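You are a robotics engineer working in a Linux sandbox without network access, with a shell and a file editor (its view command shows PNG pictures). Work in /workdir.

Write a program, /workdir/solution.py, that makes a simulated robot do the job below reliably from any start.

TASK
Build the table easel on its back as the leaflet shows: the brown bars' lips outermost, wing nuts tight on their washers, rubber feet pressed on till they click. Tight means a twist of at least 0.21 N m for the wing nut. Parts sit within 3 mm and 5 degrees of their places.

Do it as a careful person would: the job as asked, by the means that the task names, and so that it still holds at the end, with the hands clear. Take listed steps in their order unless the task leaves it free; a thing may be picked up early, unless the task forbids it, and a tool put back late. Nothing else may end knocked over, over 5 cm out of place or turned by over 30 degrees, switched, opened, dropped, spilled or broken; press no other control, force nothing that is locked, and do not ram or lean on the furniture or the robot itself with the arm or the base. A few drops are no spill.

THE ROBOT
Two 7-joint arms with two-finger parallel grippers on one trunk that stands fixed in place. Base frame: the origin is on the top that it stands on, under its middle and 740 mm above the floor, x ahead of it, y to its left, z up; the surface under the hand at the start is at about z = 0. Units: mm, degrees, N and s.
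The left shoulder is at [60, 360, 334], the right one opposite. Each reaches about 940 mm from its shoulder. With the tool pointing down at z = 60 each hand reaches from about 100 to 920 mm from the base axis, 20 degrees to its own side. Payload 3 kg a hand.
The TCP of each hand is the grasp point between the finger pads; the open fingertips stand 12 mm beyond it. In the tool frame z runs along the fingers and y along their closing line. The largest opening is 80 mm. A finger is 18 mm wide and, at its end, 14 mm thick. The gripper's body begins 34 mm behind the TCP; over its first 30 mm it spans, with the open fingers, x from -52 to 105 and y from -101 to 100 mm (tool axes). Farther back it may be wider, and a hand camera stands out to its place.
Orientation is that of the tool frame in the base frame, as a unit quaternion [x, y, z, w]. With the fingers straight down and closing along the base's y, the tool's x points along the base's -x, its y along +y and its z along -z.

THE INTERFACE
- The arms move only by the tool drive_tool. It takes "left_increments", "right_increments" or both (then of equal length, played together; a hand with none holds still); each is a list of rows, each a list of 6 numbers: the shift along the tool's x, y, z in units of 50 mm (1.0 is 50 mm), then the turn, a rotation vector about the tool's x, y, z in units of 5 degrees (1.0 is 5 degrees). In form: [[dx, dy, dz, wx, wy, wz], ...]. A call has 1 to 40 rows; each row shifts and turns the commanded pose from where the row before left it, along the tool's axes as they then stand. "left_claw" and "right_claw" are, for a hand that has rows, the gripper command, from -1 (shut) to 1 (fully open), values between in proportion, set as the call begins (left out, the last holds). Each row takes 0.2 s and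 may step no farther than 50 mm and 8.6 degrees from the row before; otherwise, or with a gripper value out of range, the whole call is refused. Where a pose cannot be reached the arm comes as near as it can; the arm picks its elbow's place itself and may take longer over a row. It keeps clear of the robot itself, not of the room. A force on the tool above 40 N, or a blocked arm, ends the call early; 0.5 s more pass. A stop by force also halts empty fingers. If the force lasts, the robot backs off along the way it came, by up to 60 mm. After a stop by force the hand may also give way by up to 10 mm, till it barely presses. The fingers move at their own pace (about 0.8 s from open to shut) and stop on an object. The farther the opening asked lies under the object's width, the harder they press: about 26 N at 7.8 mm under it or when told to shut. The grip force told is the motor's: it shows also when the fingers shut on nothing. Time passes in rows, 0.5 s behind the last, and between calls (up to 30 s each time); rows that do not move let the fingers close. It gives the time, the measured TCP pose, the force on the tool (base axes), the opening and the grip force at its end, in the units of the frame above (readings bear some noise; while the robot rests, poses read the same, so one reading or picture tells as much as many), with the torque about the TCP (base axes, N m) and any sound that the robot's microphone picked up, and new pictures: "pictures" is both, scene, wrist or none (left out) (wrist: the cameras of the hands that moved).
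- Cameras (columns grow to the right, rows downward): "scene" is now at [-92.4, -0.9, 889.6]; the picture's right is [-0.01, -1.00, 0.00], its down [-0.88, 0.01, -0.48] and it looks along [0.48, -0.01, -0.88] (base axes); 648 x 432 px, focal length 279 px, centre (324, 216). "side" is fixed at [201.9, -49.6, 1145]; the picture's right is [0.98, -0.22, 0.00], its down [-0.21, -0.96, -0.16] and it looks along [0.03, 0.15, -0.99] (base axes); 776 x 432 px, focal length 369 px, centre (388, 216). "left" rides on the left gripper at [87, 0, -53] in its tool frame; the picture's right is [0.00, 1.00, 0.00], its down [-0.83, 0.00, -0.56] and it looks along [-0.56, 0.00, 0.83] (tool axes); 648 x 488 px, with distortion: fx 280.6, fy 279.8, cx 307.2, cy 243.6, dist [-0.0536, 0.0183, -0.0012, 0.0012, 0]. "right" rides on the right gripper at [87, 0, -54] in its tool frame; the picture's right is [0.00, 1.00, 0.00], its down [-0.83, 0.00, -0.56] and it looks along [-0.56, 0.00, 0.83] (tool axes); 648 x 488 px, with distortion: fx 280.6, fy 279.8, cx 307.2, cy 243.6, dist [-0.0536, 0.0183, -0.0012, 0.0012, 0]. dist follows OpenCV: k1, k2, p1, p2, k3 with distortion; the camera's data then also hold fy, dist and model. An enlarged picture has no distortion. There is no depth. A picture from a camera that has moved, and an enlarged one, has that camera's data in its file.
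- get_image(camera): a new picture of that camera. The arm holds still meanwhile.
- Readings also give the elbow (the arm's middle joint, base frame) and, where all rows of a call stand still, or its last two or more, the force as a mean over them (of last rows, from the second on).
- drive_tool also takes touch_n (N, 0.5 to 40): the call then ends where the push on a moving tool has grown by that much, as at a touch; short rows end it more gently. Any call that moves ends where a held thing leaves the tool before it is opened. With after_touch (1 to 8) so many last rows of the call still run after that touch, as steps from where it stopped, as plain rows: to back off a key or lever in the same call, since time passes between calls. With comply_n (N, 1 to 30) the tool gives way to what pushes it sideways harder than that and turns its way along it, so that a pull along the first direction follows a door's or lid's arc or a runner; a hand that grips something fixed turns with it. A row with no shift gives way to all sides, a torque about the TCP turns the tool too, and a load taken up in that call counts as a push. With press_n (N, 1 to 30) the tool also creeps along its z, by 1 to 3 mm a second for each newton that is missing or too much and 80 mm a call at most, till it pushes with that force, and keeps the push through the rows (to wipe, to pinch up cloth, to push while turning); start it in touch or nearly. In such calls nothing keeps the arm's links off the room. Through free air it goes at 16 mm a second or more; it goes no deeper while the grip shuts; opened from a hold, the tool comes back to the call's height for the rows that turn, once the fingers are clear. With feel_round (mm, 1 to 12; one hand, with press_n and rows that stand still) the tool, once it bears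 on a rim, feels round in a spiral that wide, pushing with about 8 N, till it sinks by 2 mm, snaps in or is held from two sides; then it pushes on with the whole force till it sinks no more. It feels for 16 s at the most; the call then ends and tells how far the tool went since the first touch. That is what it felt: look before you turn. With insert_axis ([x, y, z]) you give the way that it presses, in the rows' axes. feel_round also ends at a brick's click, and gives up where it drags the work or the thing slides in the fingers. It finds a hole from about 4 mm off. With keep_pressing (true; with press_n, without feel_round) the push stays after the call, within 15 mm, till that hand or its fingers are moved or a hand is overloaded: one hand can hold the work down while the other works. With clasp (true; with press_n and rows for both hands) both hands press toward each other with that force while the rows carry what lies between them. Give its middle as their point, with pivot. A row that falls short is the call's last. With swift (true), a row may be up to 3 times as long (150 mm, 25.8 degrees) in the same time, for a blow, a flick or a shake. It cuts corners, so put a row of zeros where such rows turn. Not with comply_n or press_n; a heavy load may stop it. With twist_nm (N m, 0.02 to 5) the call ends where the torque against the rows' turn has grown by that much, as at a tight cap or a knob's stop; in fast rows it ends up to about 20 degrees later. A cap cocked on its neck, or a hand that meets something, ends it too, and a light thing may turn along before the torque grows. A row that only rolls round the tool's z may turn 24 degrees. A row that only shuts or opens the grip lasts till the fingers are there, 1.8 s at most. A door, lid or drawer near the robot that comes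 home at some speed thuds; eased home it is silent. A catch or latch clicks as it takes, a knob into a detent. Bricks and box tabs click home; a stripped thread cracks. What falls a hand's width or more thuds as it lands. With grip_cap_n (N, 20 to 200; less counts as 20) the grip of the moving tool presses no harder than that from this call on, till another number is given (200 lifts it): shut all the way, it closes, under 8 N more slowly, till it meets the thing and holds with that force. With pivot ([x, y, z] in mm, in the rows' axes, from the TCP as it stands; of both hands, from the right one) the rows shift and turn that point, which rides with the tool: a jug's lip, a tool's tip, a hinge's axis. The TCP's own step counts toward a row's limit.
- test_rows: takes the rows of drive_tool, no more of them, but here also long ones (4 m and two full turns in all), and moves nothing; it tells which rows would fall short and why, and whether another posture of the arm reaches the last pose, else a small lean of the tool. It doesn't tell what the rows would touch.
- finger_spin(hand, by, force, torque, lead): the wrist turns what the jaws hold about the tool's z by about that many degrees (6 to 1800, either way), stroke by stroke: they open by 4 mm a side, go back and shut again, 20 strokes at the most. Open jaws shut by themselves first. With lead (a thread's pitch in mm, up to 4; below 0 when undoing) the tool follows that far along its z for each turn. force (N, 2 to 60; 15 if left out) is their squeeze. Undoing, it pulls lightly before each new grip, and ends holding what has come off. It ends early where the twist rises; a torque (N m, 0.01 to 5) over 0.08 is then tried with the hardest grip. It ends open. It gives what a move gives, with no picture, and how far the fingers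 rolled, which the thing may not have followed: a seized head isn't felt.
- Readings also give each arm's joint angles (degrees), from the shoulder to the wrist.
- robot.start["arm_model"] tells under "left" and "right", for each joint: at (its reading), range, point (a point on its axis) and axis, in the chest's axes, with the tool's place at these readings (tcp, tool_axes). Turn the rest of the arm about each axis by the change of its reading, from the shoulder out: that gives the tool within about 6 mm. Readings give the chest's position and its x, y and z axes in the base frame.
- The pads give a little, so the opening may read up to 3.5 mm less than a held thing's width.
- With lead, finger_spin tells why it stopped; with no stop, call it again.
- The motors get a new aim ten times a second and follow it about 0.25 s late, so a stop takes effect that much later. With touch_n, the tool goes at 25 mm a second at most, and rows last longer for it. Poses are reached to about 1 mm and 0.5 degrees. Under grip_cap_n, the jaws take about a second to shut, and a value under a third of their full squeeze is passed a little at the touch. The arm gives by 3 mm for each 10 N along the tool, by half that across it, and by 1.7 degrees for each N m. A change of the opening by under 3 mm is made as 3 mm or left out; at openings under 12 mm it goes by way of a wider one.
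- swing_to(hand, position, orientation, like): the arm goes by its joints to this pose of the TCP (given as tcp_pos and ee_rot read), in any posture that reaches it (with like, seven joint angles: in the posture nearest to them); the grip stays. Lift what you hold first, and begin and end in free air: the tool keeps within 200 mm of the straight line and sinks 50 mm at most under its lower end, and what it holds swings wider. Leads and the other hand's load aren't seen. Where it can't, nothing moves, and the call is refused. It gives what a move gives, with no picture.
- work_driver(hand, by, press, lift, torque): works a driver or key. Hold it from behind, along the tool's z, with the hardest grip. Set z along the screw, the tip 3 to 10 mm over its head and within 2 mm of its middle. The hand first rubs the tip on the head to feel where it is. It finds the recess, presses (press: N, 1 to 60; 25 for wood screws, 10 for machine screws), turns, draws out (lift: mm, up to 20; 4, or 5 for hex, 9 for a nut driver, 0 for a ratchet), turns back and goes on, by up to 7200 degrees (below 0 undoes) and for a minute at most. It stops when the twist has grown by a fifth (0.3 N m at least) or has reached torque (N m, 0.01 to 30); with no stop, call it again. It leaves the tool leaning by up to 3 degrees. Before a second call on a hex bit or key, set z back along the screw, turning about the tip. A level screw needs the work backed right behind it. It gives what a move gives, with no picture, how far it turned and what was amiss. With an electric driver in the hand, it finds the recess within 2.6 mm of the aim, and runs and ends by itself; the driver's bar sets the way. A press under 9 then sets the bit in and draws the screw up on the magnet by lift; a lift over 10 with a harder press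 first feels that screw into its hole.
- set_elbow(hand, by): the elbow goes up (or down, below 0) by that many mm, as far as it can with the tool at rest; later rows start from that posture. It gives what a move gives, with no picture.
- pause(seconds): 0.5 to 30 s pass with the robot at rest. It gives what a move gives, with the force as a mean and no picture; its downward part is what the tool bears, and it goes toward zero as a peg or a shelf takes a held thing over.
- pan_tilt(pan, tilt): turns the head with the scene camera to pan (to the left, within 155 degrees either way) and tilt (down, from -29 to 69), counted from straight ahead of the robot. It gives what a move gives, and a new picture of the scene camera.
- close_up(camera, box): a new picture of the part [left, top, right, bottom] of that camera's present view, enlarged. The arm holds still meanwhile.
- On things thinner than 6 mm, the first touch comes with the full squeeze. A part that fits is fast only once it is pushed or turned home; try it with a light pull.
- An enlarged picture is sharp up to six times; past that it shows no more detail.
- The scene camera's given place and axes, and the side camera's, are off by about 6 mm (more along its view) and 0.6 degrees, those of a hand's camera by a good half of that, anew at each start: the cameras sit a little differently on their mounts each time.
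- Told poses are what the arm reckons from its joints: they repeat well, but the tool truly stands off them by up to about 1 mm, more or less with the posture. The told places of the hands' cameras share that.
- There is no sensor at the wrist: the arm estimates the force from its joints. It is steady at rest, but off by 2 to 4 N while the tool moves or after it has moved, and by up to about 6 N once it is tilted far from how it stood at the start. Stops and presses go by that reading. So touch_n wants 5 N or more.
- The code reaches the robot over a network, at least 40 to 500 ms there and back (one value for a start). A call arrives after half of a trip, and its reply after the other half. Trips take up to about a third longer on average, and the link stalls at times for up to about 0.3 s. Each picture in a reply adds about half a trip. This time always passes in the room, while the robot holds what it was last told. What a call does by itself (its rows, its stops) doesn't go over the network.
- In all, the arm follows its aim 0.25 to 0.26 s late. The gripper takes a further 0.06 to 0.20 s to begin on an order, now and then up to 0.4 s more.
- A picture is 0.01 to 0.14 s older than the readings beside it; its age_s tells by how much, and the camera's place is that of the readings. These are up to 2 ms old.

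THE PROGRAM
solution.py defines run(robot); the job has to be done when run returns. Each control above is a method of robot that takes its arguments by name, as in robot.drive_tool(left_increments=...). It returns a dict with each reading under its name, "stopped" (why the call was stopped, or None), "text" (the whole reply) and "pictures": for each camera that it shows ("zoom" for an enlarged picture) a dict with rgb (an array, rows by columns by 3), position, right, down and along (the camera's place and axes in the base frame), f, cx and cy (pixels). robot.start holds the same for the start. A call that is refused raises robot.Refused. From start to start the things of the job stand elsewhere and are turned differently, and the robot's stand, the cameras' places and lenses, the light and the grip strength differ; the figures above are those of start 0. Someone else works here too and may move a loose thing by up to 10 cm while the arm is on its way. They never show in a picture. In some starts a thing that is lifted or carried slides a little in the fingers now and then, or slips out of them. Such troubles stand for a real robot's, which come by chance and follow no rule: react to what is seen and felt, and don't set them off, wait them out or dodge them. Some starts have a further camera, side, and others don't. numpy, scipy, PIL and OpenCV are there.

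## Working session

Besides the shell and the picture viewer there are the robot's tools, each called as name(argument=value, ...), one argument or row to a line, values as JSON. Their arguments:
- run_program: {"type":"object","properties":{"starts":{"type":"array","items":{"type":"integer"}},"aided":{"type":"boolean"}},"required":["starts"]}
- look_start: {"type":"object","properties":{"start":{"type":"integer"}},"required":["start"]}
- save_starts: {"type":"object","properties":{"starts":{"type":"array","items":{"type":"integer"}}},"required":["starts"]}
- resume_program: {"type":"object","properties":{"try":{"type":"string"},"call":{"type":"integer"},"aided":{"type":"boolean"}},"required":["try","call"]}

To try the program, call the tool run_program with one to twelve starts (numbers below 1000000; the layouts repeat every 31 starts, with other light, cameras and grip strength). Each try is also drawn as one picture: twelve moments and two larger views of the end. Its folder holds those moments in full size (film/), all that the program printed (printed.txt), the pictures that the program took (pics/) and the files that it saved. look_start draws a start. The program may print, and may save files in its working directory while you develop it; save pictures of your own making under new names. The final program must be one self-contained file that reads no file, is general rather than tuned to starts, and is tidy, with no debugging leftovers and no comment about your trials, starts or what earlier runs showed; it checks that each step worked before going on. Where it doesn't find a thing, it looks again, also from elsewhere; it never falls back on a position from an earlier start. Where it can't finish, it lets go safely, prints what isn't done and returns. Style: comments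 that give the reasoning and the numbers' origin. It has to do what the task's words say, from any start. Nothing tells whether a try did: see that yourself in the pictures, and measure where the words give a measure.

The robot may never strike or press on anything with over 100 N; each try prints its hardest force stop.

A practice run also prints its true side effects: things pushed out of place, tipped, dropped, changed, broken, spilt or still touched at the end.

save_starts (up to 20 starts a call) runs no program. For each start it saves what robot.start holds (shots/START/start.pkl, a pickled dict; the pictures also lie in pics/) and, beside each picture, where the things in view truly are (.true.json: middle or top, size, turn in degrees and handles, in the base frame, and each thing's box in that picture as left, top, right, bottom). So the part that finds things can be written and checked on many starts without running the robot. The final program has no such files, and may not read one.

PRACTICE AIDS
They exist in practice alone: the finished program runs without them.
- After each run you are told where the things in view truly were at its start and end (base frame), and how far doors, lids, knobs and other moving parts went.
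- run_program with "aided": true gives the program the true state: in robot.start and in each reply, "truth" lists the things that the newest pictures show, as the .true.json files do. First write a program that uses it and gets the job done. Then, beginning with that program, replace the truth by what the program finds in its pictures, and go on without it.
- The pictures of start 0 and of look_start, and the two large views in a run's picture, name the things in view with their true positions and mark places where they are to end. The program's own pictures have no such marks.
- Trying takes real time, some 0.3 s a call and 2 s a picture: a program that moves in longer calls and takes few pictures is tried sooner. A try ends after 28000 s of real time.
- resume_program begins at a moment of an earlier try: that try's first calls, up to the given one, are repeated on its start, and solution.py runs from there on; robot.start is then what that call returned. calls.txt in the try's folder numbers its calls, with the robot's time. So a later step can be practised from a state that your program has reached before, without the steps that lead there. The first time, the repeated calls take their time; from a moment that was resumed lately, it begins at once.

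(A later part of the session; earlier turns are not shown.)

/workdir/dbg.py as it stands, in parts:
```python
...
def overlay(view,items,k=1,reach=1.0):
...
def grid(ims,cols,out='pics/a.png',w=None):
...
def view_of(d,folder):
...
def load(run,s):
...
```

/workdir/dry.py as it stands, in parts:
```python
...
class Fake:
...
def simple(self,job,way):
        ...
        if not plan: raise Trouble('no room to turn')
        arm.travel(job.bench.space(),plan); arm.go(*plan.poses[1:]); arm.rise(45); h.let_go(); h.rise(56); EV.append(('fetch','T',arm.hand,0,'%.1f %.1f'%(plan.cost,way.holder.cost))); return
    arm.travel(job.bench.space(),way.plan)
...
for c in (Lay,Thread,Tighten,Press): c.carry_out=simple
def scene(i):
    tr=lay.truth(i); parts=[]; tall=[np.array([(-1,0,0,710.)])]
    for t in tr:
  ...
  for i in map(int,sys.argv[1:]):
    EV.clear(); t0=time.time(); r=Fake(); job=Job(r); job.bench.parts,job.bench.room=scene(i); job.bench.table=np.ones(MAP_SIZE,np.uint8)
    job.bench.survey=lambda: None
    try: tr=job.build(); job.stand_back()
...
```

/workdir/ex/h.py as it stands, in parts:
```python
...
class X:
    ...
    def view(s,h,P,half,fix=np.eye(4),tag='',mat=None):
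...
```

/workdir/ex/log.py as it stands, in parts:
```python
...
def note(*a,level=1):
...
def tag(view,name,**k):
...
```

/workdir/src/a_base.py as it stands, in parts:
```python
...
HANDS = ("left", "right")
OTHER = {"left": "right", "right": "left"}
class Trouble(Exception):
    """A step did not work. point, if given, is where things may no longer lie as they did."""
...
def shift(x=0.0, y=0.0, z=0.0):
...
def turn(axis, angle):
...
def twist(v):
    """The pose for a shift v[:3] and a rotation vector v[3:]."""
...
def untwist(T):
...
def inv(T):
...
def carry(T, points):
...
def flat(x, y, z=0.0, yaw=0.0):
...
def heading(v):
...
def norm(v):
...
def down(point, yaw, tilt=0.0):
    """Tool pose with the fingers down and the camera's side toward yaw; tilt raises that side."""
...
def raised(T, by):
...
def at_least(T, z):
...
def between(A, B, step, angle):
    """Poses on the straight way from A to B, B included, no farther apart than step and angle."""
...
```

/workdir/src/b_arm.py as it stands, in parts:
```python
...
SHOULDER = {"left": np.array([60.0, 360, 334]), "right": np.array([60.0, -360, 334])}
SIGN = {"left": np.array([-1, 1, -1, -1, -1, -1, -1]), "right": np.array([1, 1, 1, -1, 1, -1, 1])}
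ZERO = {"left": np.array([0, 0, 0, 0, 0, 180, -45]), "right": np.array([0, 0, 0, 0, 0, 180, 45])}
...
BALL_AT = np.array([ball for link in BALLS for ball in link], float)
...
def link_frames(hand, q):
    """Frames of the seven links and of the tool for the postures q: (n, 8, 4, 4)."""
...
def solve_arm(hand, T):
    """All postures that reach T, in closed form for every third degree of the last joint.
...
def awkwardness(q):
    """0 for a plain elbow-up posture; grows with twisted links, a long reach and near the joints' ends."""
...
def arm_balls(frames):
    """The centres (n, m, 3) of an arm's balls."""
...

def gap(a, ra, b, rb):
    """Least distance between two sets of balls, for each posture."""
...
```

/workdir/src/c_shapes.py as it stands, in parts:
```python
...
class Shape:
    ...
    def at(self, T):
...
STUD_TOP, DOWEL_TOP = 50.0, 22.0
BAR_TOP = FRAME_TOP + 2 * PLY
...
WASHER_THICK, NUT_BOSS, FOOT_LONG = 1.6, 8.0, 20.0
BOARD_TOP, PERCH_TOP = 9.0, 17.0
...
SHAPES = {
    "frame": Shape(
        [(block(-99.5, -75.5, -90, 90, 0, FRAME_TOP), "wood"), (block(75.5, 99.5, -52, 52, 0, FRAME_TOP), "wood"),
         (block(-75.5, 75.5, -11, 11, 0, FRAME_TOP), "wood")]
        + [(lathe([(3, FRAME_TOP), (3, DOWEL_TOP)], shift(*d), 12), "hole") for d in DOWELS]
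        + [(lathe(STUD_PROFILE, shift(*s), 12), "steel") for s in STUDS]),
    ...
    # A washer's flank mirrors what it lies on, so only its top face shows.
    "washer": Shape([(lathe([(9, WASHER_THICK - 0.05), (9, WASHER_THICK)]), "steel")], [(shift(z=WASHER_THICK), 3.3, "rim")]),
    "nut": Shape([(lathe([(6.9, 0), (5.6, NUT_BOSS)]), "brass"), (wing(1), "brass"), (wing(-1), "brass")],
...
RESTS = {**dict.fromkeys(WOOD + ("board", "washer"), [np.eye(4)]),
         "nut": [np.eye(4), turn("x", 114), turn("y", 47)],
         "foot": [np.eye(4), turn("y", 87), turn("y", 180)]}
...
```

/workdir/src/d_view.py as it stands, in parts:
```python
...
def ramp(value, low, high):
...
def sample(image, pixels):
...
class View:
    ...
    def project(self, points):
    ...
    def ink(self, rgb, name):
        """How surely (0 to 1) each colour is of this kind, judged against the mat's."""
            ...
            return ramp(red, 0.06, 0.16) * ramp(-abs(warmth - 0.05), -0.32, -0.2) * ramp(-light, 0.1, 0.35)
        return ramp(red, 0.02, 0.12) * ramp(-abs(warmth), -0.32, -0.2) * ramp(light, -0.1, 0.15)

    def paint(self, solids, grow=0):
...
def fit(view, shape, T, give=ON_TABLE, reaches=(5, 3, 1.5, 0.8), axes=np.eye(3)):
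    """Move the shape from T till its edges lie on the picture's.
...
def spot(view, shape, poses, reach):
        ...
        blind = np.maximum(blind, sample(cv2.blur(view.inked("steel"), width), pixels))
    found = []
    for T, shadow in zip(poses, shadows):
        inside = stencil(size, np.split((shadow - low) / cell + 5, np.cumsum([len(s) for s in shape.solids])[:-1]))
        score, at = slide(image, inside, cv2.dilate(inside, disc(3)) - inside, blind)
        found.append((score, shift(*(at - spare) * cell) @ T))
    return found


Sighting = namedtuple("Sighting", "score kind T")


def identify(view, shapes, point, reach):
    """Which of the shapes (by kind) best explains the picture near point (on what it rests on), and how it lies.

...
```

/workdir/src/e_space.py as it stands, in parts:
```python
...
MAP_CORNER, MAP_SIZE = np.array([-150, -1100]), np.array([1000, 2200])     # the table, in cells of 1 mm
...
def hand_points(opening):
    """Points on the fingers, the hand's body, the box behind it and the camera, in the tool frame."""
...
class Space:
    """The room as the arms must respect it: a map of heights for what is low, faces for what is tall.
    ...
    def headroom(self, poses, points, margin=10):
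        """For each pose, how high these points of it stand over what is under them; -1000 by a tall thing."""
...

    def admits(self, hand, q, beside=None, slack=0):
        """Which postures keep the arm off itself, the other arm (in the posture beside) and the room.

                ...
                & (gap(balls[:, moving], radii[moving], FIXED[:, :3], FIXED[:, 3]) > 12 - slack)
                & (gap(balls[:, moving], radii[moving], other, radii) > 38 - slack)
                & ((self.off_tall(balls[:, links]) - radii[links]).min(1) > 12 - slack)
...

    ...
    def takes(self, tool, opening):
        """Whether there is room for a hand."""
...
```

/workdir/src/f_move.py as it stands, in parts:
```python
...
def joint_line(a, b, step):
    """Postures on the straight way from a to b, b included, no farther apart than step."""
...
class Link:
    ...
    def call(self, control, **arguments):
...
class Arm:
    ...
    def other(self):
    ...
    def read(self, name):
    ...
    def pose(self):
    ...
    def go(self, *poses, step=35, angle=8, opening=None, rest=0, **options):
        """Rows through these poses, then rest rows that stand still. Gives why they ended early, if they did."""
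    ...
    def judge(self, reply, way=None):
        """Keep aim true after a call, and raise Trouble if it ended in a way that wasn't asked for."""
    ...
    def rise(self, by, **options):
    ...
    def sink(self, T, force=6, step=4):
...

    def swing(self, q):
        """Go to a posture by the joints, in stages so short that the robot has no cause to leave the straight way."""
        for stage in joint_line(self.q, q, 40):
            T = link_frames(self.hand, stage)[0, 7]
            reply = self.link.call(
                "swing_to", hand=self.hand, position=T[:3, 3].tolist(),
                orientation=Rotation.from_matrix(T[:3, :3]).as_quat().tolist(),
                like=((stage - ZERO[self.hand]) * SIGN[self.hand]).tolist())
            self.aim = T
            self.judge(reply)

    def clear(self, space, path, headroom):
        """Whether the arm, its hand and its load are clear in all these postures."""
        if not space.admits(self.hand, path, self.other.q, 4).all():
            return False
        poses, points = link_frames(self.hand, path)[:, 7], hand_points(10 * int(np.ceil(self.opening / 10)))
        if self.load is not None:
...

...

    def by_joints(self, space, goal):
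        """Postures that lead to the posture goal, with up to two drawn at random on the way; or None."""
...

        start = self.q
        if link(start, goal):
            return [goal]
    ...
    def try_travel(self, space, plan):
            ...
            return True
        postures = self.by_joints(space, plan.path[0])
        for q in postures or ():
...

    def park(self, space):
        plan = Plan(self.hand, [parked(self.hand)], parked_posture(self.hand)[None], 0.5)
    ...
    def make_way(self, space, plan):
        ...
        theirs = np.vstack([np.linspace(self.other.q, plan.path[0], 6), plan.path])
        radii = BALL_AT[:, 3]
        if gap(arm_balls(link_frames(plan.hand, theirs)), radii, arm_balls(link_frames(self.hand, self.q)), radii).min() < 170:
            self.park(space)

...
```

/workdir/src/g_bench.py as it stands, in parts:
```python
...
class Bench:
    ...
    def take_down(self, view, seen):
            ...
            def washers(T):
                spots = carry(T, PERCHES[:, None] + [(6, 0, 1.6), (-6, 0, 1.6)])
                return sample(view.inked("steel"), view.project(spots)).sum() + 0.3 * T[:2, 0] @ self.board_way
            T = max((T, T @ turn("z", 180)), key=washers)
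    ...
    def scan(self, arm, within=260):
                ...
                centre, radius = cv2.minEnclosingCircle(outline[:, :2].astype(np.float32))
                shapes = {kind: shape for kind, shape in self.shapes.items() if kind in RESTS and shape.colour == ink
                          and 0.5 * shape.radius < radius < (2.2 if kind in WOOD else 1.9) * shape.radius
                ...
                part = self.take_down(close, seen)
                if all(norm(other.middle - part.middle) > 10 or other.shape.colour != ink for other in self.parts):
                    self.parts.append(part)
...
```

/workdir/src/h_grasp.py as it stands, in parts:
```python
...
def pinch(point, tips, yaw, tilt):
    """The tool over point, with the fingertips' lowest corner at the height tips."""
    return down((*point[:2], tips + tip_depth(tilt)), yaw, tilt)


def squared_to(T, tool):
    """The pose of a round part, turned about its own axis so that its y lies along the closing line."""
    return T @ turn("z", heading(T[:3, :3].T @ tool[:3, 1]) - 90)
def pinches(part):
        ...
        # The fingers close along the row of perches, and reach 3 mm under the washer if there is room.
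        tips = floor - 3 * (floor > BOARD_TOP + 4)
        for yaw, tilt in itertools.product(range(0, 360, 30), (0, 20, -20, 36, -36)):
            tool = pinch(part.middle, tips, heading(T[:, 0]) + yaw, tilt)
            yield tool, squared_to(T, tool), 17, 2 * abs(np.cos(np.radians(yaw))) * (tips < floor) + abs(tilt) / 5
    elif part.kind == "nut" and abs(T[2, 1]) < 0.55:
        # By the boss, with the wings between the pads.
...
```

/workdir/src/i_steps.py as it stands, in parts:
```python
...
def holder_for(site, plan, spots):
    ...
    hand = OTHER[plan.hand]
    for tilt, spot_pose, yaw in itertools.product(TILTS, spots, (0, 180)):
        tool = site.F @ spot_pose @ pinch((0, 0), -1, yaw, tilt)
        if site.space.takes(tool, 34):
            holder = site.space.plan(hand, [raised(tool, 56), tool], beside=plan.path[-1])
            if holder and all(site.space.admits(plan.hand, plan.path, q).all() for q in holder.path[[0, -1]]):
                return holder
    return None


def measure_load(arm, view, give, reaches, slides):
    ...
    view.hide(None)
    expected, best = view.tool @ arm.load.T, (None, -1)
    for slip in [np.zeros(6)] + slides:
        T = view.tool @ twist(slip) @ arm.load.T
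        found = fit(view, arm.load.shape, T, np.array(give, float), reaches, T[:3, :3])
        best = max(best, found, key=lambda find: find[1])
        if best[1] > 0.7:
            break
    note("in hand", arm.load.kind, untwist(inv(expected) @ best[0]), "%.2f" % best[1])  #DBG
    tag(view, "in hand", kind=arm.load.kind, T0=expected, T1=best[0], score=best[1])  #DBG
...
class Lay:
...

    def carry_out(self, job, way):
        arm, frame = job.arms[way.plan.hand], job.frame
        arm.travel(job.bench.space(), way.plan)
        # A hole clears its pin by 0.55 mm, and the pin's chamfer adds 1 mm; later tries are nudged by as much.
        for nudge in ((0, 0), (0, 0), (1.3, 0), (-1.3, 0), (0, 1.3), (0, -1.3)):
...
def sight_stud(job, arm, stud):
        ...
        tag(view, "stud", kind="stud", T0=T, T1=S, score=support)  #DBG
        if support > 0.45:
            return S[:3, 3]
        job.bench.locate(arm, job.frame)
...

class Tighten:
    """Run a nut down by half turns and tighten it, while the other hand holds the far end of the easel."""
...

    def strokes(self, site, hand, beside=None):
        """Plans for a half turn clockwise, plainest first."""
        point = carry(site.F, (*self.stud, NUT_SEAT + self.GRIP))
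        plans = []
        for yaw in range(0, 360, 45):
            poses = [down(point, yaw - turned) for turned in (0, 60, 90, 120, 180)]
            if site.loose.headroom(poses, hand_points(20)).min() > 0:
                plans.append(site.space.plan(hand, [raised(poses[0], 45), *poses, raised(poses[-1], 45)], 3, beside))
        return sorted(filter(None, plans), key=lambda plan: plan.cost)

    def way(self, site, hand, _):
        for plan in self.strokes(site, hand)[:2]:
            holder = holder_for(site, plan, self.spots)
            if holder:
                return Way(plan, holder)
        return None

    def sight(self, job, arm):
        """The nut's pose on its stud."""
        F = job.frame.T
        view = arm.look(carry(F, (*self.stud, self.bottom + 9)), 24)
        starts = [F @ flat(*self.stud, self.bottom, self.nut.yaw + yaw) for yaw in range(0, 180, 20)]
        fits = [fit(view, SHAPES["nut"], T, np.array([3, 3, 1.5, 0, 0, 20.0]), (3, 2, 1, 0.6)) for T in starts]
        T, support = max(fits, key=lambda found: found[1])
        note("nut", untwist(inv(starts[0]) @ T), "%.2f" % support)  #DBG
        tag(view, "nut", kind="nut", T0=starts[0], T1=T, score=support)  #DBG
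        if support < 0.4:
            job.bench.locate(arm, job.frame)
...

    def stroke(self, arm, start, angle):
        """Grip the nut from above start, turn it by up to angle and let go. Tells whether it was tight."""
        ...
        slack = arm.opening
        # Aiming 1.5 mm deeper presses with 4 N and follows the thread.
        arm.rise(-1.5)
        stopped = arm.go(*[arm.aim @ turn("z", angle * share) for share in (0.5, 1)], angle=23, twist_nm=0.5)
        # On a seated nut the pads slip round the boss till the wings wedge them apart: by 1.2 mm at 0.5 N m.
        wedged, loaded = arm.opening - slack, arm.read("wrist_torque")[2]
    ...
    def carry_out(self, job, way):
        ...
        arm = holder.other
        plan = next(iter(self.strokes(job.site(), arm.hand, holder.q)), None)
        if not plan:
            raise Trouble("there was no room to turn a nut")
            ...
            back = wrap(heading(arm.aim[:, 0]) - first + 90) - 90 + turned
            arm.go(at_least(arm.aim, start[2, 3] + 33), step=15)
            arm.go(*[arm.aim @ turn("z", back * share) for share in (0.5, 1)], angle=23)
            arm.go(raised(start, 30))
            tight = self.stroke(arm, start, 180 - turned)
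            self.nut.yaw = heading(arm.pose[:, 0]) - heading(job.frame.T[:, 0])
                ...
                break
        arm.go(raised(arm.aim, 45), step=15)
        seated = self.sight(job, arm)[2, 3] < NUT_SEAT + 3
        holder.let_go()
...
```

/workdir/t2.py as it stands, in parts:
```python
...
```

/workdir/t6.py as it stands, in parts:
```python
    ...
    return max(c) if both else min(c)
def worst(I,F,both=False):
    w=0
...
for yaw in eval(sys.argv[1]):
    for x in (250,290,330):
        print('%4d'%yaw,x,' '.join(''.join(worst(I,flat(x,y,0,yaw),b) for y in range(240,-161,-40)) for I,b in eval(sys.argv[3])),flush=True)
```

```bash
cd /workdir && cat > sh.py <<'E'
# python sh.py RUN START n1 n2 ... : tagged views with the fitted edges (red) ; -0 prefix shows the expected pose
from dbg import *
import sys
c=load(int(sys.argv[1]),int(sys.argv[2])); ims=[]
for a in sys.argv[3:]:
    if a.startswith('w='): continue
    n=int(a.strip('er')); D=[d for d in c['views'] if d['n']==n]; d=D[0]; v=view_of(d,c['folder']); items=[]
    for d in D:
        if 'kind' in d and 'r' not in a:
            T=d['T0'] if 'e' in a or d['T1'] is None else d['T1']
            sh=SHAPES[d['kind']] if d['kind']!='frame' else [easel(k) for k in range(20) if len(easel(k).solids)==d['count']][0]
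            items.append((sh,T))
    im=overlay(v,items); cv2.putText(im,'%s %s %.2f'%(a,d['name'],d.get('score',0)),(8,28),0,.9,(0,255,255),2); ims.append(im)
w=[int(a[2:]) for a in sys.argv if a.startswith('w=')]
grid(ims,min(len(ims),3 if len(ims)!=4 else 2),w=w[0] if w else 480)
E
python sh.py 28 124 299e 299 300 208e 209 321
```

```text
(no output)
```

View /workdir/pics/a.png

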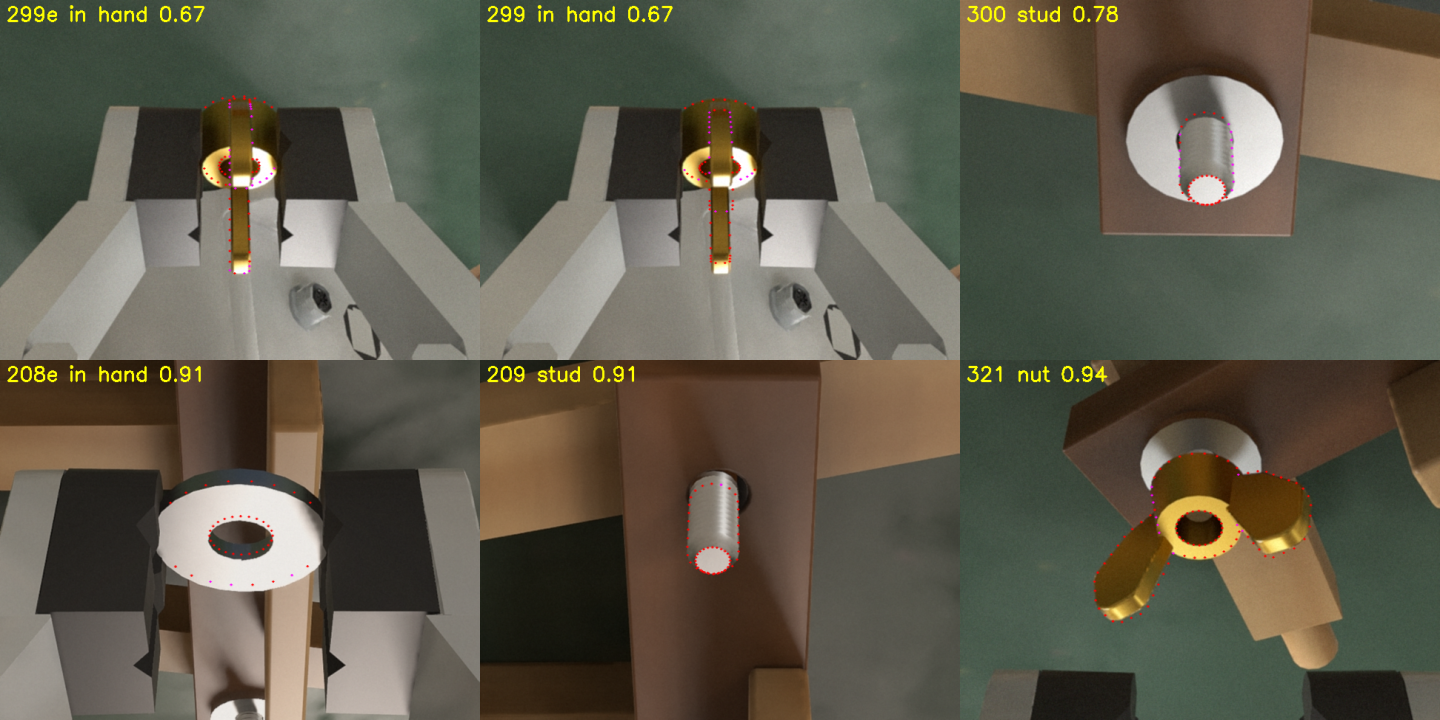

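```bash
cd /workdir && cat > t8.py <<'E'
from dbg import *
import sys,re
run,s=int(sys.argv[1]),int(sys.argv[2]); c=load(run,s); L={int(l.split()[0]):l for l in open(c['folder']+'/spy.txt')}
def P(n):
    m=re.search(r'p\[([^\]]*)\]',L[n]); return np.array(eval(m.group(1))) if m else None
V=c['views']
for i,d in enumerate(V):
    if d['name']=='stud':
        ih=[e for e in V[:i] if e['name']=='in hand'][-1]; held=inv(ih['tool'])@ih['T0']; R=d['tool'][:3,:3]
        goal=d['T1'][:3,3]-R@held[:3,3]; out=[]
        for n in range(d['n']+1,d['n']+12):
            if 'claw' in L[n] or 'close_up' in L[n]: break
            e=R.T@(P(n)-goal); out.append(('feel' if 'feel' in L[n] else 'sink' if 'touch_n' in L[n] else '')+'(%.1f %.1f)'%tuple(e[:2]))
        print(d['n'],ih['kind'],'yaw %.0f tilt %.1f %.1f'%(heading(R[:,0]),*np.degrees(R[2,:2])),'held',held[:3,3],'ih',(inv(ih['tool'])@(ih['T1']-ih['T0']))[:3,3],*out[1:])
E
python t8.py 28 124; python t8.py 28 130; grep feel_round runs/028_start1*/spy.txt | sed 's/.*o1[0-9]\.[0-9] q//' | cut -c1-300
```

```text
185 washer yaw 149 tilt -0.0 -0.2 held [-0.04  0.    9.95] ih [-0.49  0.   -0.14] (0.2 -0.9) (0.2 -0.9) (0.2 -0.9) (-0.5 0.1) (-0.5 0.1) sink(-0.4 0.1)
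209 washer yaw -61 tilt 0.2 0.2 held [ 0.17  0.   10.15] ih [-0.69 -0.02 -0.11] (0.2 0.3) sink(0.1 0.0) feel(-1.0 -0.3)
230 washer yaw -61 tilt -0.0 -0.1 held [-0.48 -0.    9.75] ih [-0.81  0.03 -0.15] (-0.9 0.2) (-0.2 -0.4) (-0.2 -0.5) (0.6 0.3) (-0.4 0.2) sink(-0.2 0.1)
261 washer yaw -61 tilt 0.0 -0.0 held [ 0.05  0.   10.25] ih [-1.32  0.1  -0.21] (-0.1 0.0) sink(-0.1 0.0)
300 nut yaw -60 tilt -0.0 -0.1 held [ 0.14  0.   13.7 ] ih [ 1.73  0.06 -0.67] (1.8 0.3) (1.0 -0.3) sink(1.2 -0.7) feel(2.7 5.6)
218 washer yaw 60 tilt -0.1 -0.0 held [-0.32  0.   10.75] ih [-0.76 -0.02 -0.15] (-0.0 0.4) (-0.1 0.3) sink(-0.4 0.1)
239 washer yaw 60 tilt -0.0 0.2 held [-0.39  0.   10.65] ih [-1.35 -0.02 -0.2 ] (0.0 0.3) sink(-0.6 0.2) feel(5.6 -0.1)
276 washer yaw 150 tilt 0.2 0.0 held [ 1.07  0.   10.65] ih [-1.11  0.   -0.18] (1.2 0.6) (0.8 -0.3) (-0.1 0.3) (-0.1 0.3) (0.8 -0.2) sink(0.4 -0.0)
449 washer yaw -30 tilt -33.6 -0.1 held [ 7.63  0.   11.82] ih [ 1.56 -0.01 -0.23] (-31.6 0.7) (-31.7 0.6) (-32.4 -0.2) (-31.5 -1.0) (-31.6 0.3) sink(-28.3 -0.2) feel(-27.8 0.5)
[19, 29, 39, 138, -45, 25, -144] left joints allow a turn about the tool's z of: [80.0, -340.0] / the left tool went since the first touch: [0.0, 1.1, -7.8] / stopped in row 3 (left hand): it sank and bears again, or is held from two sides; the commanded pose is now the measured one
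[54, 24, 21, 141, -2, 9, -44] right joints allow a turn about the tool's z of: [210.0, -210.0] / the right tool went since the first touch: [-4.7, -4.7, -4.3]
[69, 11, -21, 164, 34, 7, -105] left joints allow a turn about the tool's z of: [180.0, -250.0] / the left tool went since the first touch: [2.2, 5.0, 0.0]
[61, 19, 5, 143, 26, 53, -166] left joints allow a turn about the tool's z of: [100.0, -300.0] / the left tool went since the first touch: [-5.0, 2.5, -0.1]
```

```bash
cd /workdir && grep "locate washer" runs/028_start130/log.txt | head -12; python sh.py 28 130 291e 392e 419e 247 461 448 w=400
```

```text
209 388 locate washer 0.87 [-0.36 -1.46  0.  ] 0
230 419 locate washer 0.88 [-0.15 -1.06  0.  ] 0
267 523 locate washer 0.84 [ 0.02 -0.88  0.  ] 0
291 562 locate washer 0.00
315 598 locate washer 0.00
337 634 locate washer 0.00
357 667 locate washer 0.00
392 736 locate washer 0.00
419 778 locate washer 0.00
440 816 locate washer 0.85 [-1.04 -0.8   0.  ] 0
```

View /workdir/pics/a.png

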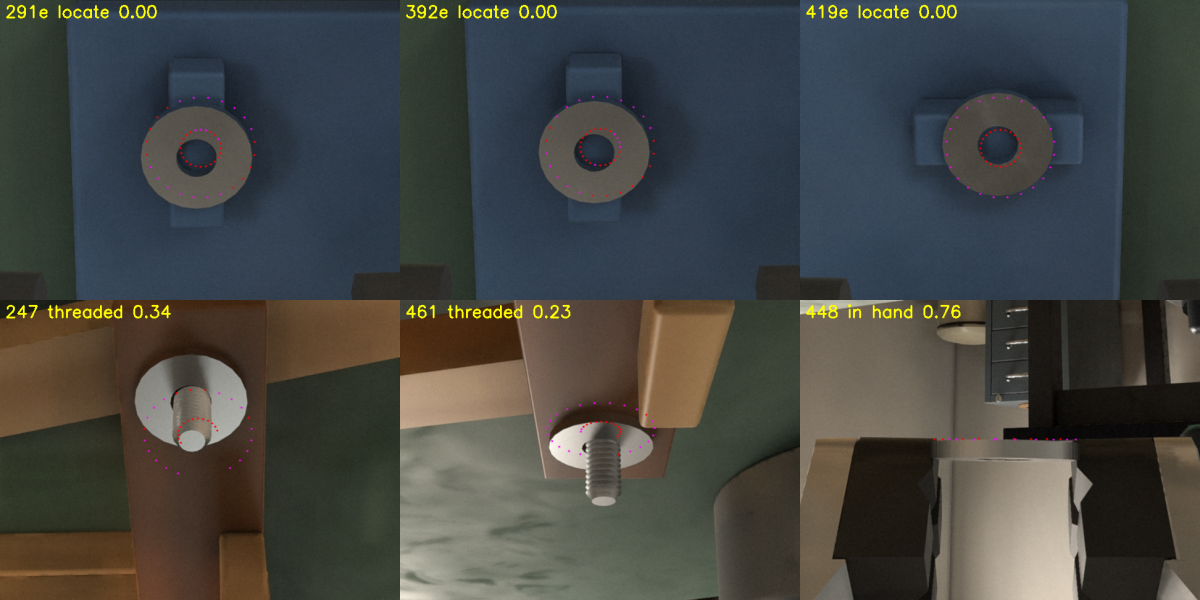

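```bash
cd /workdir && python - <<'E'
def sub(p,*pairs):
    s=open(p).read()
    for a,b in zip(pairs[::2],pairs[1::2]):
        assert s.count(a)==1,(p,a,s.count(a)); s=s.replace(a,b)
    open(p,'w').write(s)
def cut(p,a,b,new):
    s=open(p).read(); i=s.index(a); j=s.index(b,i) if b else len(s); open(p,'w').write(s[:i]+new+s[j:])
open('ed.py','w').write('''def sub(p,*pairs):
    p='src/'+p if '/' not in p else p
    s=open(p).read()
    for a,b in zip(pairs[::2],pairs[1::2]):
        assert s.count(a)==1,(p,a,s.count(a)); s=s.replace(a,b)
    open(p,'w').write(s)
def cut(p,a,b,new):
    p='src/'+p if '/' not in p else p
    s=open(p).read(); assert s.count(a)==1,(a,s.count(a)); i=s.index(a); j=s.index(b,i) if b else len(s); open(p,'w').write(s[:i]+new+s[j:])
''')
sub('src/d_view.py','''        return ramp(red, 0.02, 0.12) * ramp(-abs(warmth), -0.32, -0.2) * ramp(light, -0.1, 0.15)
''','''        # Steel is neutral, and brighter than the mat unless it mirrors the hand; "grey" allows for that.
        neutral = ramp(red, 0.02, 0.12) * ramp(-abs(warmth), -0.32, -0.2)
        return neutral * (ramp(light, -0.1, 0.15) if name == "steel" else ramp(light, -0.9, -0.6))
''')
sub('src/c_shapes.py','(9, WASHER_THICK)]), "steel")], [(shift','(9, WASHER_THICK)]), "grey")], [(shift')
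sub('src/g_bench.py','if kind in RESTS and shape.colour == ink','if kind in RESTS and shape.colour == ink.replace("steel", "grey")',
 'or other.shape.colour != ink for other','or other.shape.colour != part.shape.colour for other',
 'sample(view.inked("steel"), view.project(spots))','sample(view.inked("grey"), view.project(spots))')
sub('src/e_space.py','def admits(self, hand, q, beside=None, slack=0):','def admits(self, hand, q, beside=None, slack=0, apart=40):','> 38 - slack)','> apart - slack)')
sub('src/h_grasp.py','''        tips = floor - 3 * (floor > BOARD_TOP + 4)
        for yaw, tilt in itertools.product(range(0, 360, 30), (0, 20, -20, 36, -36)):
            tool = pinch(part.middle, tips, heading(T[:, 0]) + yaw, tilt)
            yield tool, squared_to(T, tool), 17, 2 * abs(np.cos(np.radians(yaw))) * (tips < floor) + abs(tilt) / 5
''','''        perched = floor > BOARD_TOP + 4
        for yaw, tilt in itertools.product(range(0, 360, 30), (0, 12, -12, 24, -24, 36, -36) if perched else (0,)):
            tool = pinch(part.middle, floor - (3 + abs(tilt) / 12) * perched, heading(T[:, 0]) + yaw, tilt)
            yield tool, squared_to(T, tool), 17, 2 * abs(np.cos(np.radians(yaw))) * perched + abs(tilt) / 8
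''','''    """The tool over point, with the fingertips' lowest corner at the height tips."""
    return down((*point[:2], tips + tip_depth(tilt)), yaw, tilt)''','''    """The tool over point, with the fingertips' lowest corner at the height tips.

    Past a tilt of 37 degrees that corner would lie ahead of the point, so the tool stands back.
    """
    back = max(0, 12 * np.sin(np.radians(tilt)) - 9 * np.cos(np.radians(tilt)))
    return flat(*point[:2], tips + tip_depth(tilt), yaw) @ down((-back, 0, 0), 0, tilt)''')
sub('src/i_steps.py','''    for tilt, spot_pose, yaw in itertools.product(TILTS, spots, (0, 180)):
        tool = site.F @ spot_pose @ pinch((0, 0), -1, yaw, tilt)
        if site.space.takes(tool, 34):
            holder = site.space.plan(hand, [raised(tool, 56), tool], beside=plan.path[-1])
            if holder and all(site.space.admits(plan.hand, plan.path, q).all() for q in holder.path[[0, -1]]):
                return holder
    return None
''','''    found = []
    for tilt, spot_pose, yaw in itertools.product(TILTS, spots, (0, 180)):
        tool = site.F @ spot_pose @ pinch((0, 0), -1, yaw, tilt)
        holder = site.space.takes(tool, 34) and site.space.plan(hand, [raised(tool, 56), tool], beside=plan.path[-1])
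        if holder:
            # The arms' true postures stray from the planned ones, so room between them counts for much.
            apart = arms_apart(plan.hand, plan.path, holder.path[-1])
            if apart > 52:
                found.append(holder._replace(cost=holder.cost + max(0, 90 - apart) / 25))
                if found[-1].cost < 1:
                    break
    return plainest(found)
''',
'''    expected, best = view.tool @ arm.load.T, (None, -1)
    for slip in [np.zeros(6)] + slides:
        T = view.tool @ twist(slip) @ arm.load.T
        found = fit(view, arm.load.shape, T, np.array(give, float), reaches, T[:3, :3])
        best = max(best, found, key=lambda find: find[1])
        if best[1] > 0.7:
            break
''','''    expected = view.tool @ arm.load.T  #DBG

    def fitted(slip):
        T = view.tool @ twist(slip) @ arm.load.T
        return fit(view, arm.load.shape, T, np.array(give, float), reaches, T[:3, :3])

    best = fitted(np.zeros(6))
    if best[1] < 0.7:
        # Among many tries one fits a little better by chance, so a slide has to fit clearly better.
        slid = max(map(fitted, slides), key=lambda find: find[1])
        best = slid if slid[1] > best[1] + 0.2 else best
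''')
cut('src/i_steps.py','''    def strokes(self''','''    def sight(self''','''    def strokes(self, site, hand, beside=None):
        """Plans for a half turn clockwise and the way back above the wings, from the middle of the wrist's range outward."""
        point = carry(site.F, (*self.stud, NUT_SEAT + self.GRIP))
        middle = heading(point - SHOULDER[hand]) + 180 + ZERO[hand][6]
        for yaw in middle + 90 + np.array([0, 30, -30, 55, -55]):
            poses = [down(point, yaw - turned) for turned in (0, 90, 180)]
            back = [raised(T, 45) for T in poses[::-1]]
            if site.loose.headroom(between(*poses[:2], 9, 15) + between(*poses[1:], 9, 15), hand_points(20)).min() > 0:
                plan = site.space.plan(hand, [back[-1], *poses, *back], 2, beside)
                if plan:
                    yield plan

    def way(self, site, hand, _):
        for plan in itertools.islice(self.strokes(site, hand), 3):
            holder = holder_for(site, plan, self.spots)
            if holder:
                return Way(plan, holder)
        return None

''')
sub('src/i_steps.py','''        plan = next(iter(self.strokes(job.site(), arm.hand, holder.q)), None)
''','''        plan = max(self.strokes(job.site(), arm.hand, holder.q), default=None,
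                   key=lambda plan: min(arms_apart(arm.hand, plan.path, holder.q), 90) / 25 - plan.cost)
''','''        # Aiming 1.5 mm deeper presses with 4 N and follows the thread.
        arm.rise(-1.5)
        stopped = arm.go(*[arm.aim @ turn("z", angle * share) for share in (0.5, 1)], angle=23, twist_nm=0.5)
''','''        # Aiming 1.5 mm deeper presses with 4 N and follows the thread.
        pressed = raised(arm.aim, -1.5)
        stopped = arm.go(*[pressed @ turn("z", angle * share) for share in (0, 0.5, 1)], angle=23, twist_nm=0.5)
''','''            arm.go(at_least(arm.aim, start[2, 3] + 33), step=15)
            arm.go(*[arm.aim @ turn("z", back * share) for share in (0.5, 1)], angle=23)
            arm.go(raised(start, 30))
''','''            above = at_least(arm.aim, start[2, 3] + 30)
            arm.go(*[above @ turn("z", back * share) for share in (0, 0, 0.5, 1)], step=15, angle=23)
            arm.go(raised(start, 26))
''')
sub('src/b_arm.py','''def gap(a, ra, b, rb):''','''def arms_apart(hand, path, beside):
    """Least distance between an arm in any of these postures and the other in the posture beside."""
    return gap(arm_balls(link_frames(hand, path)), BALL_AT[:, 3], arm_balls(link_frames(OTHER[hand], beside)), BALL_AT[:, 3]).min()


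def gap(a, ra, b, rb):''')
cut('src/f_move.py','''        radii = BALL_AT[:, 3]
        if gap(''','''            self.park(space)''','''        if arms_apart(plan.hand, theirs, self.q) < 170:
''')
E
sed -i 's/def worst(I,F,both=False):/def worst(I,F,both=False):\n    I=[{13:10,14:12,15:14,16:16}.get(i,i) for i in I]/' t6.py
Q="(((5,6,7,8),1),((13,14),0),((15,16),0),((17,),0),((18,),0))"; sed -i 's/range(240,-161,-40)/range(200,-201,-40)/; s/for x in (250,290,330)/for x in (260,295,330)/' t6.py; time (python t6.py "(0,30,60)" 485 "$Q" > d0.txt & python t6.py "(90,120,150,180)" 485 "$Q" > d1.txt; wait); cat d0.txt d1.txt
```

```text
Traceback (most recent call last):
  File "/workdir/t6.py", line 19, in <module>
    print('%4d'%yaw,x,' '.join(''.join(worst(I,flat(x,y,0,yaw),b) for y in range(200,-201,-40)) for I,b in eval(sys.argv[3])),flush=True)
                      ~~~~~~~~^^^^^^^^^^^^^^^^^^^^^^^^^^^^^^^^^^^^^^^^^^^^^^^^^^^^^^^^^^^^^^^^^^^^^^^^^^^^^^^^^^^^^^^^^^^^^^^
  File "/workdir/t6.py", line 19, in <genexpr>
    print('%4d'%yaw,x,' '.join(''.join(worst(I,flat(x,y,0,yaw),b) for y in range(200,-201,-40)) for I,b in eval(sys.argv[3])),flush=True)
                               ~~~~~~~^^^^^^^^^^^^^^^^^^^^^^^^^^^^^^^^^^^^^^^^^^^^^^^^^^^^^^^^^
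  File "/workdir/t6.py", line 19, in <genexpr>
    print('%4d'%yaw,x,' '.join(''.join(worst(I,flat(x,y,0,yaw),b) for y in range(200,-201,-40)) for I,b in eval(sys.argv[3])),flush=True)
                                       ~~~~~^^^^^^^^^^^^^^^^^^^^^
  File "/workdir/t6.py", line 14, in worst
    w=max(w,cost(i,F,both))
            ~~~~^^^^^^^^^^
  File "/workdir/t6.py", line 7, in cost
    loads=[Part(step.kind,SHAPES[step.kind],h) for h in sample_holds(step.kind)] if step.kind else [None]
                                                        ^^^^^^^^^^^^
NameError: name 'sample_holds' is not defined. Did you mean: 'sample_loads'?
Traceback (most recent call last):
  File "/workdir/t6.py", line 19, in <module>
    print('%4d'%yaw,x,' '.join(''.join(worst(I,flat(x,y,0,yaw),b) for y in range(200,-201,-40)) for I,b in eval(sys.argv[3])),flush=True)
                      ~~~~~~~~^^^^^^^^^^^^^^^^^^^^^^^^^^^^^^^^^^^^^^^^^^^^^^^^^^^^^^^^^^^^^^^^^^^^^^^^^^^^^^^^^^^^^^^^^^^^^^^
  File "/workdir/t6.py", line 19, in <genexpr>
    print('%4d'%yaw,x,' '.join(''.join(worst(I,flat(x,y,0,yaw),b) for y in range(200,-201,-40)) for I,b in eval(sys.argv[3])),flush=True)
                               ~~~~~~~^^^^^^^^^^^^^^^^^^^^^^^^^^^^^^^^^^^^^^^^^^^^^^^^^^^^^^^^^
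  File "/workdir/t6.py", line 19, in <genexpr>
    print('%4d'%yaw,x,' '.join(''.join(worst(I,flat(x,y,0,yaw),b) for y in range(200,-201,-40)) for I,b in eval(sys.argv[3])),flush=True)
                                       ~~~~~^^^^^^^^^^^^^^^^^^^^^
  File "/workdir/t6.py", line 14, in worst
    w=max(w,cost(i,F,both))
            ~~~~^^^^^^^^^^
  File "/workdir/t6.py", line 7, in cost
    loads=[Part(step.kind,SHAPES[step.kind],h) for h in sample_holds(step.kind)] if step.kind else [None]
                                                        ^^^^^^^^^^^^
NameError: name 'sample_holds' is not defined. Did you mean: 'sample_loads'?

real	0m0.606s
user	0m1.018s
sys	0m0.110s
```

```bash
cd /workdir && sed -i 's/loads=\[Part.*/loads=sample_loads(step.kind)/' t6.py; Q="(((5,6,7,8),1),((13,14),0),((15,16),0),((17,),0),((18,),0))"; time (python t6.py "(0,30,60)" 485 "$Q" > d0.txt 2>&1 & python t6.py "(90,120,150,180)" 485 "$Q" > d1.txt 2>&1; wait); cat d0.txt d1.txt | tail -22
```

```text
   0 260 .....4..... ........... 4.......... ........... ...........
   0 295 .....1..... ........... 2...22..... ........... ...........
   0 330 ....404.... ........... ........... ........... ...........
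  30 260 ....3...... ........... ...2....... ........... ...........
  30 295 ....12..... ........... .311....... ........... ...........
  30 330 ....003.... ........... ........... ........... ...........
  60 260 ....30..... .1......... .....4...44 ........... ..........4
  60 295 ...3003.... 1000004.... ....144..34 ........... ...44.....1
  60 330 ..20001.... ........... ........... ........... 444433.4311
  90 260 ........... 433........ .....321100 ........... 43111221000
  90 295 ....42..... 434333..... .....121100 ........... ...........
  90 330 ....004.... ........... .....4..... ........... ...........
 120 260 .....4..... ........... .....2.3320 3.143221000 ...........
 120 295 ....41..... ........... .....211000 .2112211000 ...........
 120 330 ........... ........... ....2211000 31112210000 ...........
 150 260 .....22.... ....2...... ..1.....01. ........... ...........
 150 295 .....001... ........... .....100001 ........... ...........
 150 330 ........... ........... ........... ........... ...........
 180 260 ....404.... ........... ........... ........... ...........
 180 295 ....202.... .111....2.. ........... ........... ...........
 180 330 ...40004... ........... ........... ........... ...........
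real	0m56.665s
user	1m35.837s
sys	0m1.567s
```

```bash
cd /workdir && python - <<'E'
from ed import *
cut('i_steps.py','''    def carry_out(self, job, way):
        arm = job.arms[way.plan.hand]
        arm.travel(job.bench.space(), way.plan)
        view = arm.look(carry(arm.pose @ arm.load.T, arm.load.shape.middle), arm.load.shape.radius + 8)''','class Tighten','''    def slid(self, arm):
        """Look at the part in the fingers; tells whether it has slid, and if so takes that down."""
        view = arm.look(carry(arm.pose @ arm.load.T, arm.load.shape.middle), arm.load.shape.radius + 8)
        held, support = measure_load(arm, view, (3, 1, 0.7, 2, 5, 10 * (self.kind == "nut")), (2, 1, 0.6), self.SLIDES)
        # What the pick told is surer than this slanting view: its error is that of the stud's sighting, and cancels.
        change = untwist(inv(arm.load.T) @ held)
        slid = support > 0.45 and (norm(change[:3]) > 2 or norm(change[3:5]) > 7)
        if slid:
            arm.load.T = held
        return slid

    def put_on(self, job, arm):
        """Lower the part over its stud; tells whether it went on."""
        top = sight_stud(job, arm, self.stud) + (0, 0, STUD_TOP)
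        tool = flat(*top, heading((arm.aim @ arm.load.T)[:, 0])) @ inv(arm.load.T)
        deep = min(STUD_TOP - self.rest, carry(tool, hand_points(0))[:, 2].min() - BAR_TOP)

        def depth():
            return tool[2, 3] - arm.pose[2, 3]

        arm.go(raised(tool, 12))
        arm.centre(raised(tool, 2.5))
        arm.sink(raised(arm.aim, -deep - 5), 7, 1.5)
        note("depth", depth(), deep)  #DBG
        if 1.3 < depth() < 0.6 * deep:      # past the chamfer, and only rubbing
            arm.sink(raised(arm.aim, depth() - deep - 3), 7, 1.5)
            note("depth", depth(), deep)  #DBG
        if depth() < 0.6 * deep:
            arm.aim = arm.pose
            arm.feel_in((0, 0, -1))
            note("felt", (tool - arm.pose)[:3, 3])  #DBG
        arm.aim = arm.pose
        # A washer that has tipped in the fingers goes down just as far, but beside its stud.
        return depth() > 0.6 * deep and not (self.kind == "washer" and self.slid(arm))

    def carry_out(self, job, way):
        arm = job.arms[way.plan.hand]
        for _ in range(4):
            arm.travel(job.bench.space(), way.plan)
            if self.slid(arm):
                way = self.way(job.site(), arm.hand, arm.load)
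                if not way:
                    raise Trouble(f"the {self.name} has slid too far in the fingers")
                arm.travel(job.bench.space(), way.plan)
            if self.put_on(job, arm):
                break
            arm.go(raised(arm.aim, 44), step=8)
        else:
            raise Trouble(f"the {self.name} would not go over its stud")
        released = arm.pose @ arm.load.T
        self.yaw = heading(released[:, 0]) - heading(job.frame.T[:, 0])
        arm.let_go(9)
        arm.go(raised(arm.aim, 46), step=12)
        if self.sight(arm, flat(*released[:2, 3], self.rest, heading(released[:, 0]))) is None:
            job.bench.locate(arm, job.frame)
            if self.sight(arm, job.frame.T @ flat(*self.stud, self.rest, self.yaw)) is None:
                raise Trouble(f"the {self.name} is not on its stud", released[:3, 3])

    def sight(self, arm, place):
        """The part's pose on its stud, if it is seen near that place."""
        view = arm.look(place[:3, 3] + (0, 0, 5), 24)
        if self.kind == "washer":
            view.hiders += SHAPES["stud"].at(shift(*place[:2, 3]))
        T, best = None, 0.5
        for yaw in range(0, 180, 20 if self.kind == "nut" else 180):
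            give = np.array([3, 3, 1.5, 0, 0, 20.0 * (self.kind == "nut")])
            found, support = fit(view, SHAPES[self.kind], place @ turn("z", yaw), give, (3, 2, 1, 0.6))
            if support > best:
                T, best = found, support
            if best > 0.8:
                break
        note("on stud", self.name, untwist(inv(place) @ T) if T is not None else None, "%.2f" % best)  #DBG
        tag(view, "on stud", kind=self.kind, T0=place, T1=T, score=best)  #DBG
        return T


''')
cut('i_steps.py','''    def sight(self, job, arm):
        """The nut's pose''','''    def stroke(self''','''    def sight(self, job, arm):
        """The nut's pose on its stud."""
        for _ in range(2):
            T = self.nut.sight(arm, job.frame.T @ flat(*self.stud, self.bottom, self.nut.yaw))
            if T is not None:
                return T
            job.bench.locate(arm, job.frame)
        raise Trouble(f"the {self.nut.name} was not made out on its stud")

''')
sub('i_steps.py','if support > 0.45:\n            return S[:3, 3]','if support > 0.6:\n            return S[:3, 3]',
 'back = [raised(T, 45) for T in poses[::-1]]','back = [raised(T, 36) for T in poses[::-1]]',
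 'arm.go(raised(arm.aim, 45), step=15)\n        seated','arm.go(raised(arm.aim, 36), step=15)\n        seated')
cut('f_move.py','''        postures = self.by_joints(space, plan.path[0])''','''    def park(self''','''        for direct in (True, False, False):     # the robot's own planner turns down about one way in fifty
            postures = self.by_joints(space, plan.path[0], direct)
            if postures is None:
                break
            if all(self.swing(q) for q in postures):
                return True
        return False

''')
sub('f_move.py','def by_joints(self, space, goal):','def by_joints(self, space, goal, direct):','if link(start, goal):','if direct and link(start, goal):')
cut('f_move.py','''    def swing(self, q):''','''    def clear(self''','''    def swing(self, q):
        """Go to a posture by the joints, in stages so short that the robot has no cause to leave the straight way."""
        for stage in joint_line(self.q, q, 40):
            T = link_frames(self.hand, stage)[0, 7]
            try:
                reply = self.link.call(
                    "swing_to", hand=self.hand, position=T[:3, 3].tolist(),
                    orientation=Rotation.from_matrix(T[:3, :3]).as_quat().tolist(),
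                    like=((stage - ZERO[self.hand]) * SIGN[self.hand]).tolist())
            except Trouble:
                return False
            self.aim = T
            self.judge(reply)
        return True

''')
s=open('dry.py').read()
s=s.replace("def scene(i):\n","""def surveyed(i):
    for f in sorted(glob.glob('runs/*/views.pkl'),reverse=True):
        if int(f.split('start')[1].split('/')[0])%31==i and int(f[5:8])>=28:
            e=pickle.load(open(f,'rb'))['extra']
            if e: return [Part(k,SHAPES[k],T,sc) for k,T,sc in e['parts']],Space(e['heights'].repeat(4,0).repeat(4,1),e['tall']),e['table'].repeat(4,0).repeat(4,1)
def setup(i):
    r=Fake(); job=Job(r); s=surveyed(i)
    job.bench.parts,job.bench.room,job.bench.table=s or (*scene(i),np.ones(MAP_SIZE,np.uint8)); job.bench.survey=lambda: None
    return r,job
def scene(i):
""")
s=s.replace("r=Fake(); job=Job(r); job.bench.parts,job.bench.room=scene(i); job.bench.table=np.ones(MAP_SIZE,np.uint8)\n    job.bench.survey=lambda: None","r,job=setup(i)")
s=s.replace("arm.go(*plan.poses[1:]); arm.rise(45);","arm.go(*plan.poses[1:]);")
open('dry.py','w').write(s)
E
for f in t2.py t5.py; do sed -i 's/^r=Fake(); job=Job(r); job.bench.parts,job.bench.room=scene(i).*/r,job=setup(i)/' $f; done
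(python -m cProfile -o p0.prof dry.py 0 | cut -c1-400 & python dry.py 6 | cut -c1-400; wait); python -c "
import pstats; pstats.Stats('p0.prof').sort_stats('cumtime').print_stats(28)" | awk 'NR>7{print $1,$2,$4,$6,$7}' | cut -c1-90 | tail -28
```

```text
While standing back, the right arm fell short or met something.
While standing back, the right arm could not draw back.
6 done 7 the right arm fell short or met something cpu 17 {'rows': 733, 'swing': 20} [frame r 225,80,-90] l l l r l [frame r 200,120,150] l l [frame r 225,80,-120] r! <the right arm fell short or met something> <the right arm fell short or met something> <the right arm fell short or met something> <the right arm fell short or met something> <the right arm fell short or met something> <the right ar
0 done 15 no nut could be reached cpu 44 {'rows': 1322, 'swing': 16} [frame r 300,40,29] l l l r r l l l r! [frame l 300,80,59] r r r r r l! <no nut could be reached> <no nut could be reached> <no nut could be reached> <no nut could be reached> [frame l 300,80,59] <no nut could be reached> <no nut could be reached> <no nut could be reached> <no nut could be reached>
1 0.000 43.999 <string>:2089(build) 
23 0.001 43.991 <string>:2078(do) 
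23 0.020 40.203 <string>:2004(make_room) 
529 0.033 38.278 <string>:1981(lasts) 
3049/2319 0.004 32.827 {built-in method
1408 0.007 32.761 <string>:1983(able) 
3201 0.004 32.723 <string>:1984(<genexpr>) 
6082 0.120 31.206 <string>:814(plan) 
299 0.005 24.357 <string>:1782(way) 
23362 3.876 23.339 <string>:195(glide) 
734 0.017 17.954 <string>:1770(strokes) 
28138/22715 0.012 8.021 {built-in method
23116/22842 0.009 6.531 {built-in method
429 0.032 6.474 <string>:1557(holder_for) 
75 0.002 6.466 <string>:2020(<genexpr>) 
6082 0.440 6.207 <string>:799(postures) 
10290 0.507 5.437 <string>:783(admits) 
1386397 5.062 5.062 {method 'reduce'
198850 4.041 5.053 <string>:142(link_frames) 
1177 0.011 4.988 <string>:1604(way) 
15124 0.387 4.635 <string>:776(headroom) 
382 0.002 4.232 <string>:1673(way) 
811 0.004 4.231 <string>:1547(plainest) 
1554 0.002 4.226 <string>:1680(<genexpr>) 
1172 0.014 4.224 <string>:1674(plan) 
    
    
```

```bash
cd /workdir && python t2.py 6 | cut -c1-400; cat > t9.py <<'E'
from t4 import *
r,job=setup(int(sys.argv[1])); kind=sys.argv[2]
job.bench.parts=[p for p in job.bench.parts if p.kind not in('mast','leg','ledge','bar') or p.kind==kind]; space=job.bench.space()
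for part in job.bench.of_kind(kind):
    P=list(job.picks(part)); print(part.middle.round(),round(heading(part.T[:,0])),len(P),[(p.plan.hand[0],round(np.degrees(np.arcsin(p.grasp.tool[2,0]))),round(float(p.plan.cost),1)) for p in P[:4]])
    if len(P)<2:
      for g in grasps(part):
        if g.opening-g.width<10: continue
        hr=space.headroom(raised(g.tool,1),hand_points(round(g.opening)))[0]; s=''
        for h in HANDS:
            q=solve_arm(h,g.tool)
            if not len(q): s+=' '+h[0]+'-'; continue
            q=q[awkwardness(q).argsort()]; a=space.admits(h,q); s+=' %s%.1f%s'%(h[0],awkwardness(q[0]),why(space,h,q[:1]))+('(%.1f)'%awkwardness(q[a][0]) if a.any() else '')
        print('    yaw %d tilt %d room %d'%(heading(g.tool[:,1])+90,np.degrees(np.arcsin(g.tool[2,0])),hr),s)
E
python t9.py 0 nut
```

```text
right [('do', 2081), ('fetch', 2057), ('take', 1469), ('go', 908)] [ 191.53 -194.8    45.89] [  43.   10.   30. -170.  106.  185.   12.] way [ 0.  0. 30.] washer 4.3 ('fetch', 'washer 3', 'right', array([ 191.56, -194.78,   17.02]), 'costs 0.0 5.6 0.2')
[379. -18.   9.] 86 20 [('r', 0, 0.1), ('l', 0, 1.8), ('r', 0, 0.8), ('l', 0, 0.1)]
[ 204. -369.    9.] -42 1 [('r', 54, 0.1)]
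    yaw 137 tilt 0 room -86  l1.2fix-6other-1 r6.2fix-6
    yaw -42 tilt 0 room 3  l1.2other-23 r6.2ok(6.2)
    yaw 137 tilt 20 room -56  l- r4.5ok(4.5)
    yaw 137 tilt -20 room -118  l0.6fix-21other-47 r18.2self-23fix-25low-58
    yaw -42 tilt 20 room -108  l0.6fix-21other-47 r18.2self-23fix-21
    yaw -42 tilt -20 room 3  l- r3.5ok(3.5)
    yaw 137 tilt 36 room 3  l- r3.7ok(3.7)
    yaw 137 tilt -36 room -146  l1.1fix-41other-52 r9.0self-37fix-58low-77
    yaw -42 tilt 36 room -127  l1.1fix-41other-52 r9.0self-31fix-41
    yaw -42 tilt -36 room 3  l- r4.2self-21(4.4)
    yaw 137 tilt 54 room 0  l- r0.1ok(0.1)
    yaw -42 tilt 54 room -149  l2.1fix-59other-34low-14 r3.7self-19fix-59low-112
[ 447. -320.    9.] 1 13 [('r', 0, 0.0), ('l', 0, 3.3), ('r', 0, 0.0), ('l', 0, 3.3)]
[ 510. -345.    9.] -102 11 [('r', 0, 0.0), ('r', 0, 0.0), ('r', 20, 0.9), ('r', -20, 2.3)]
```

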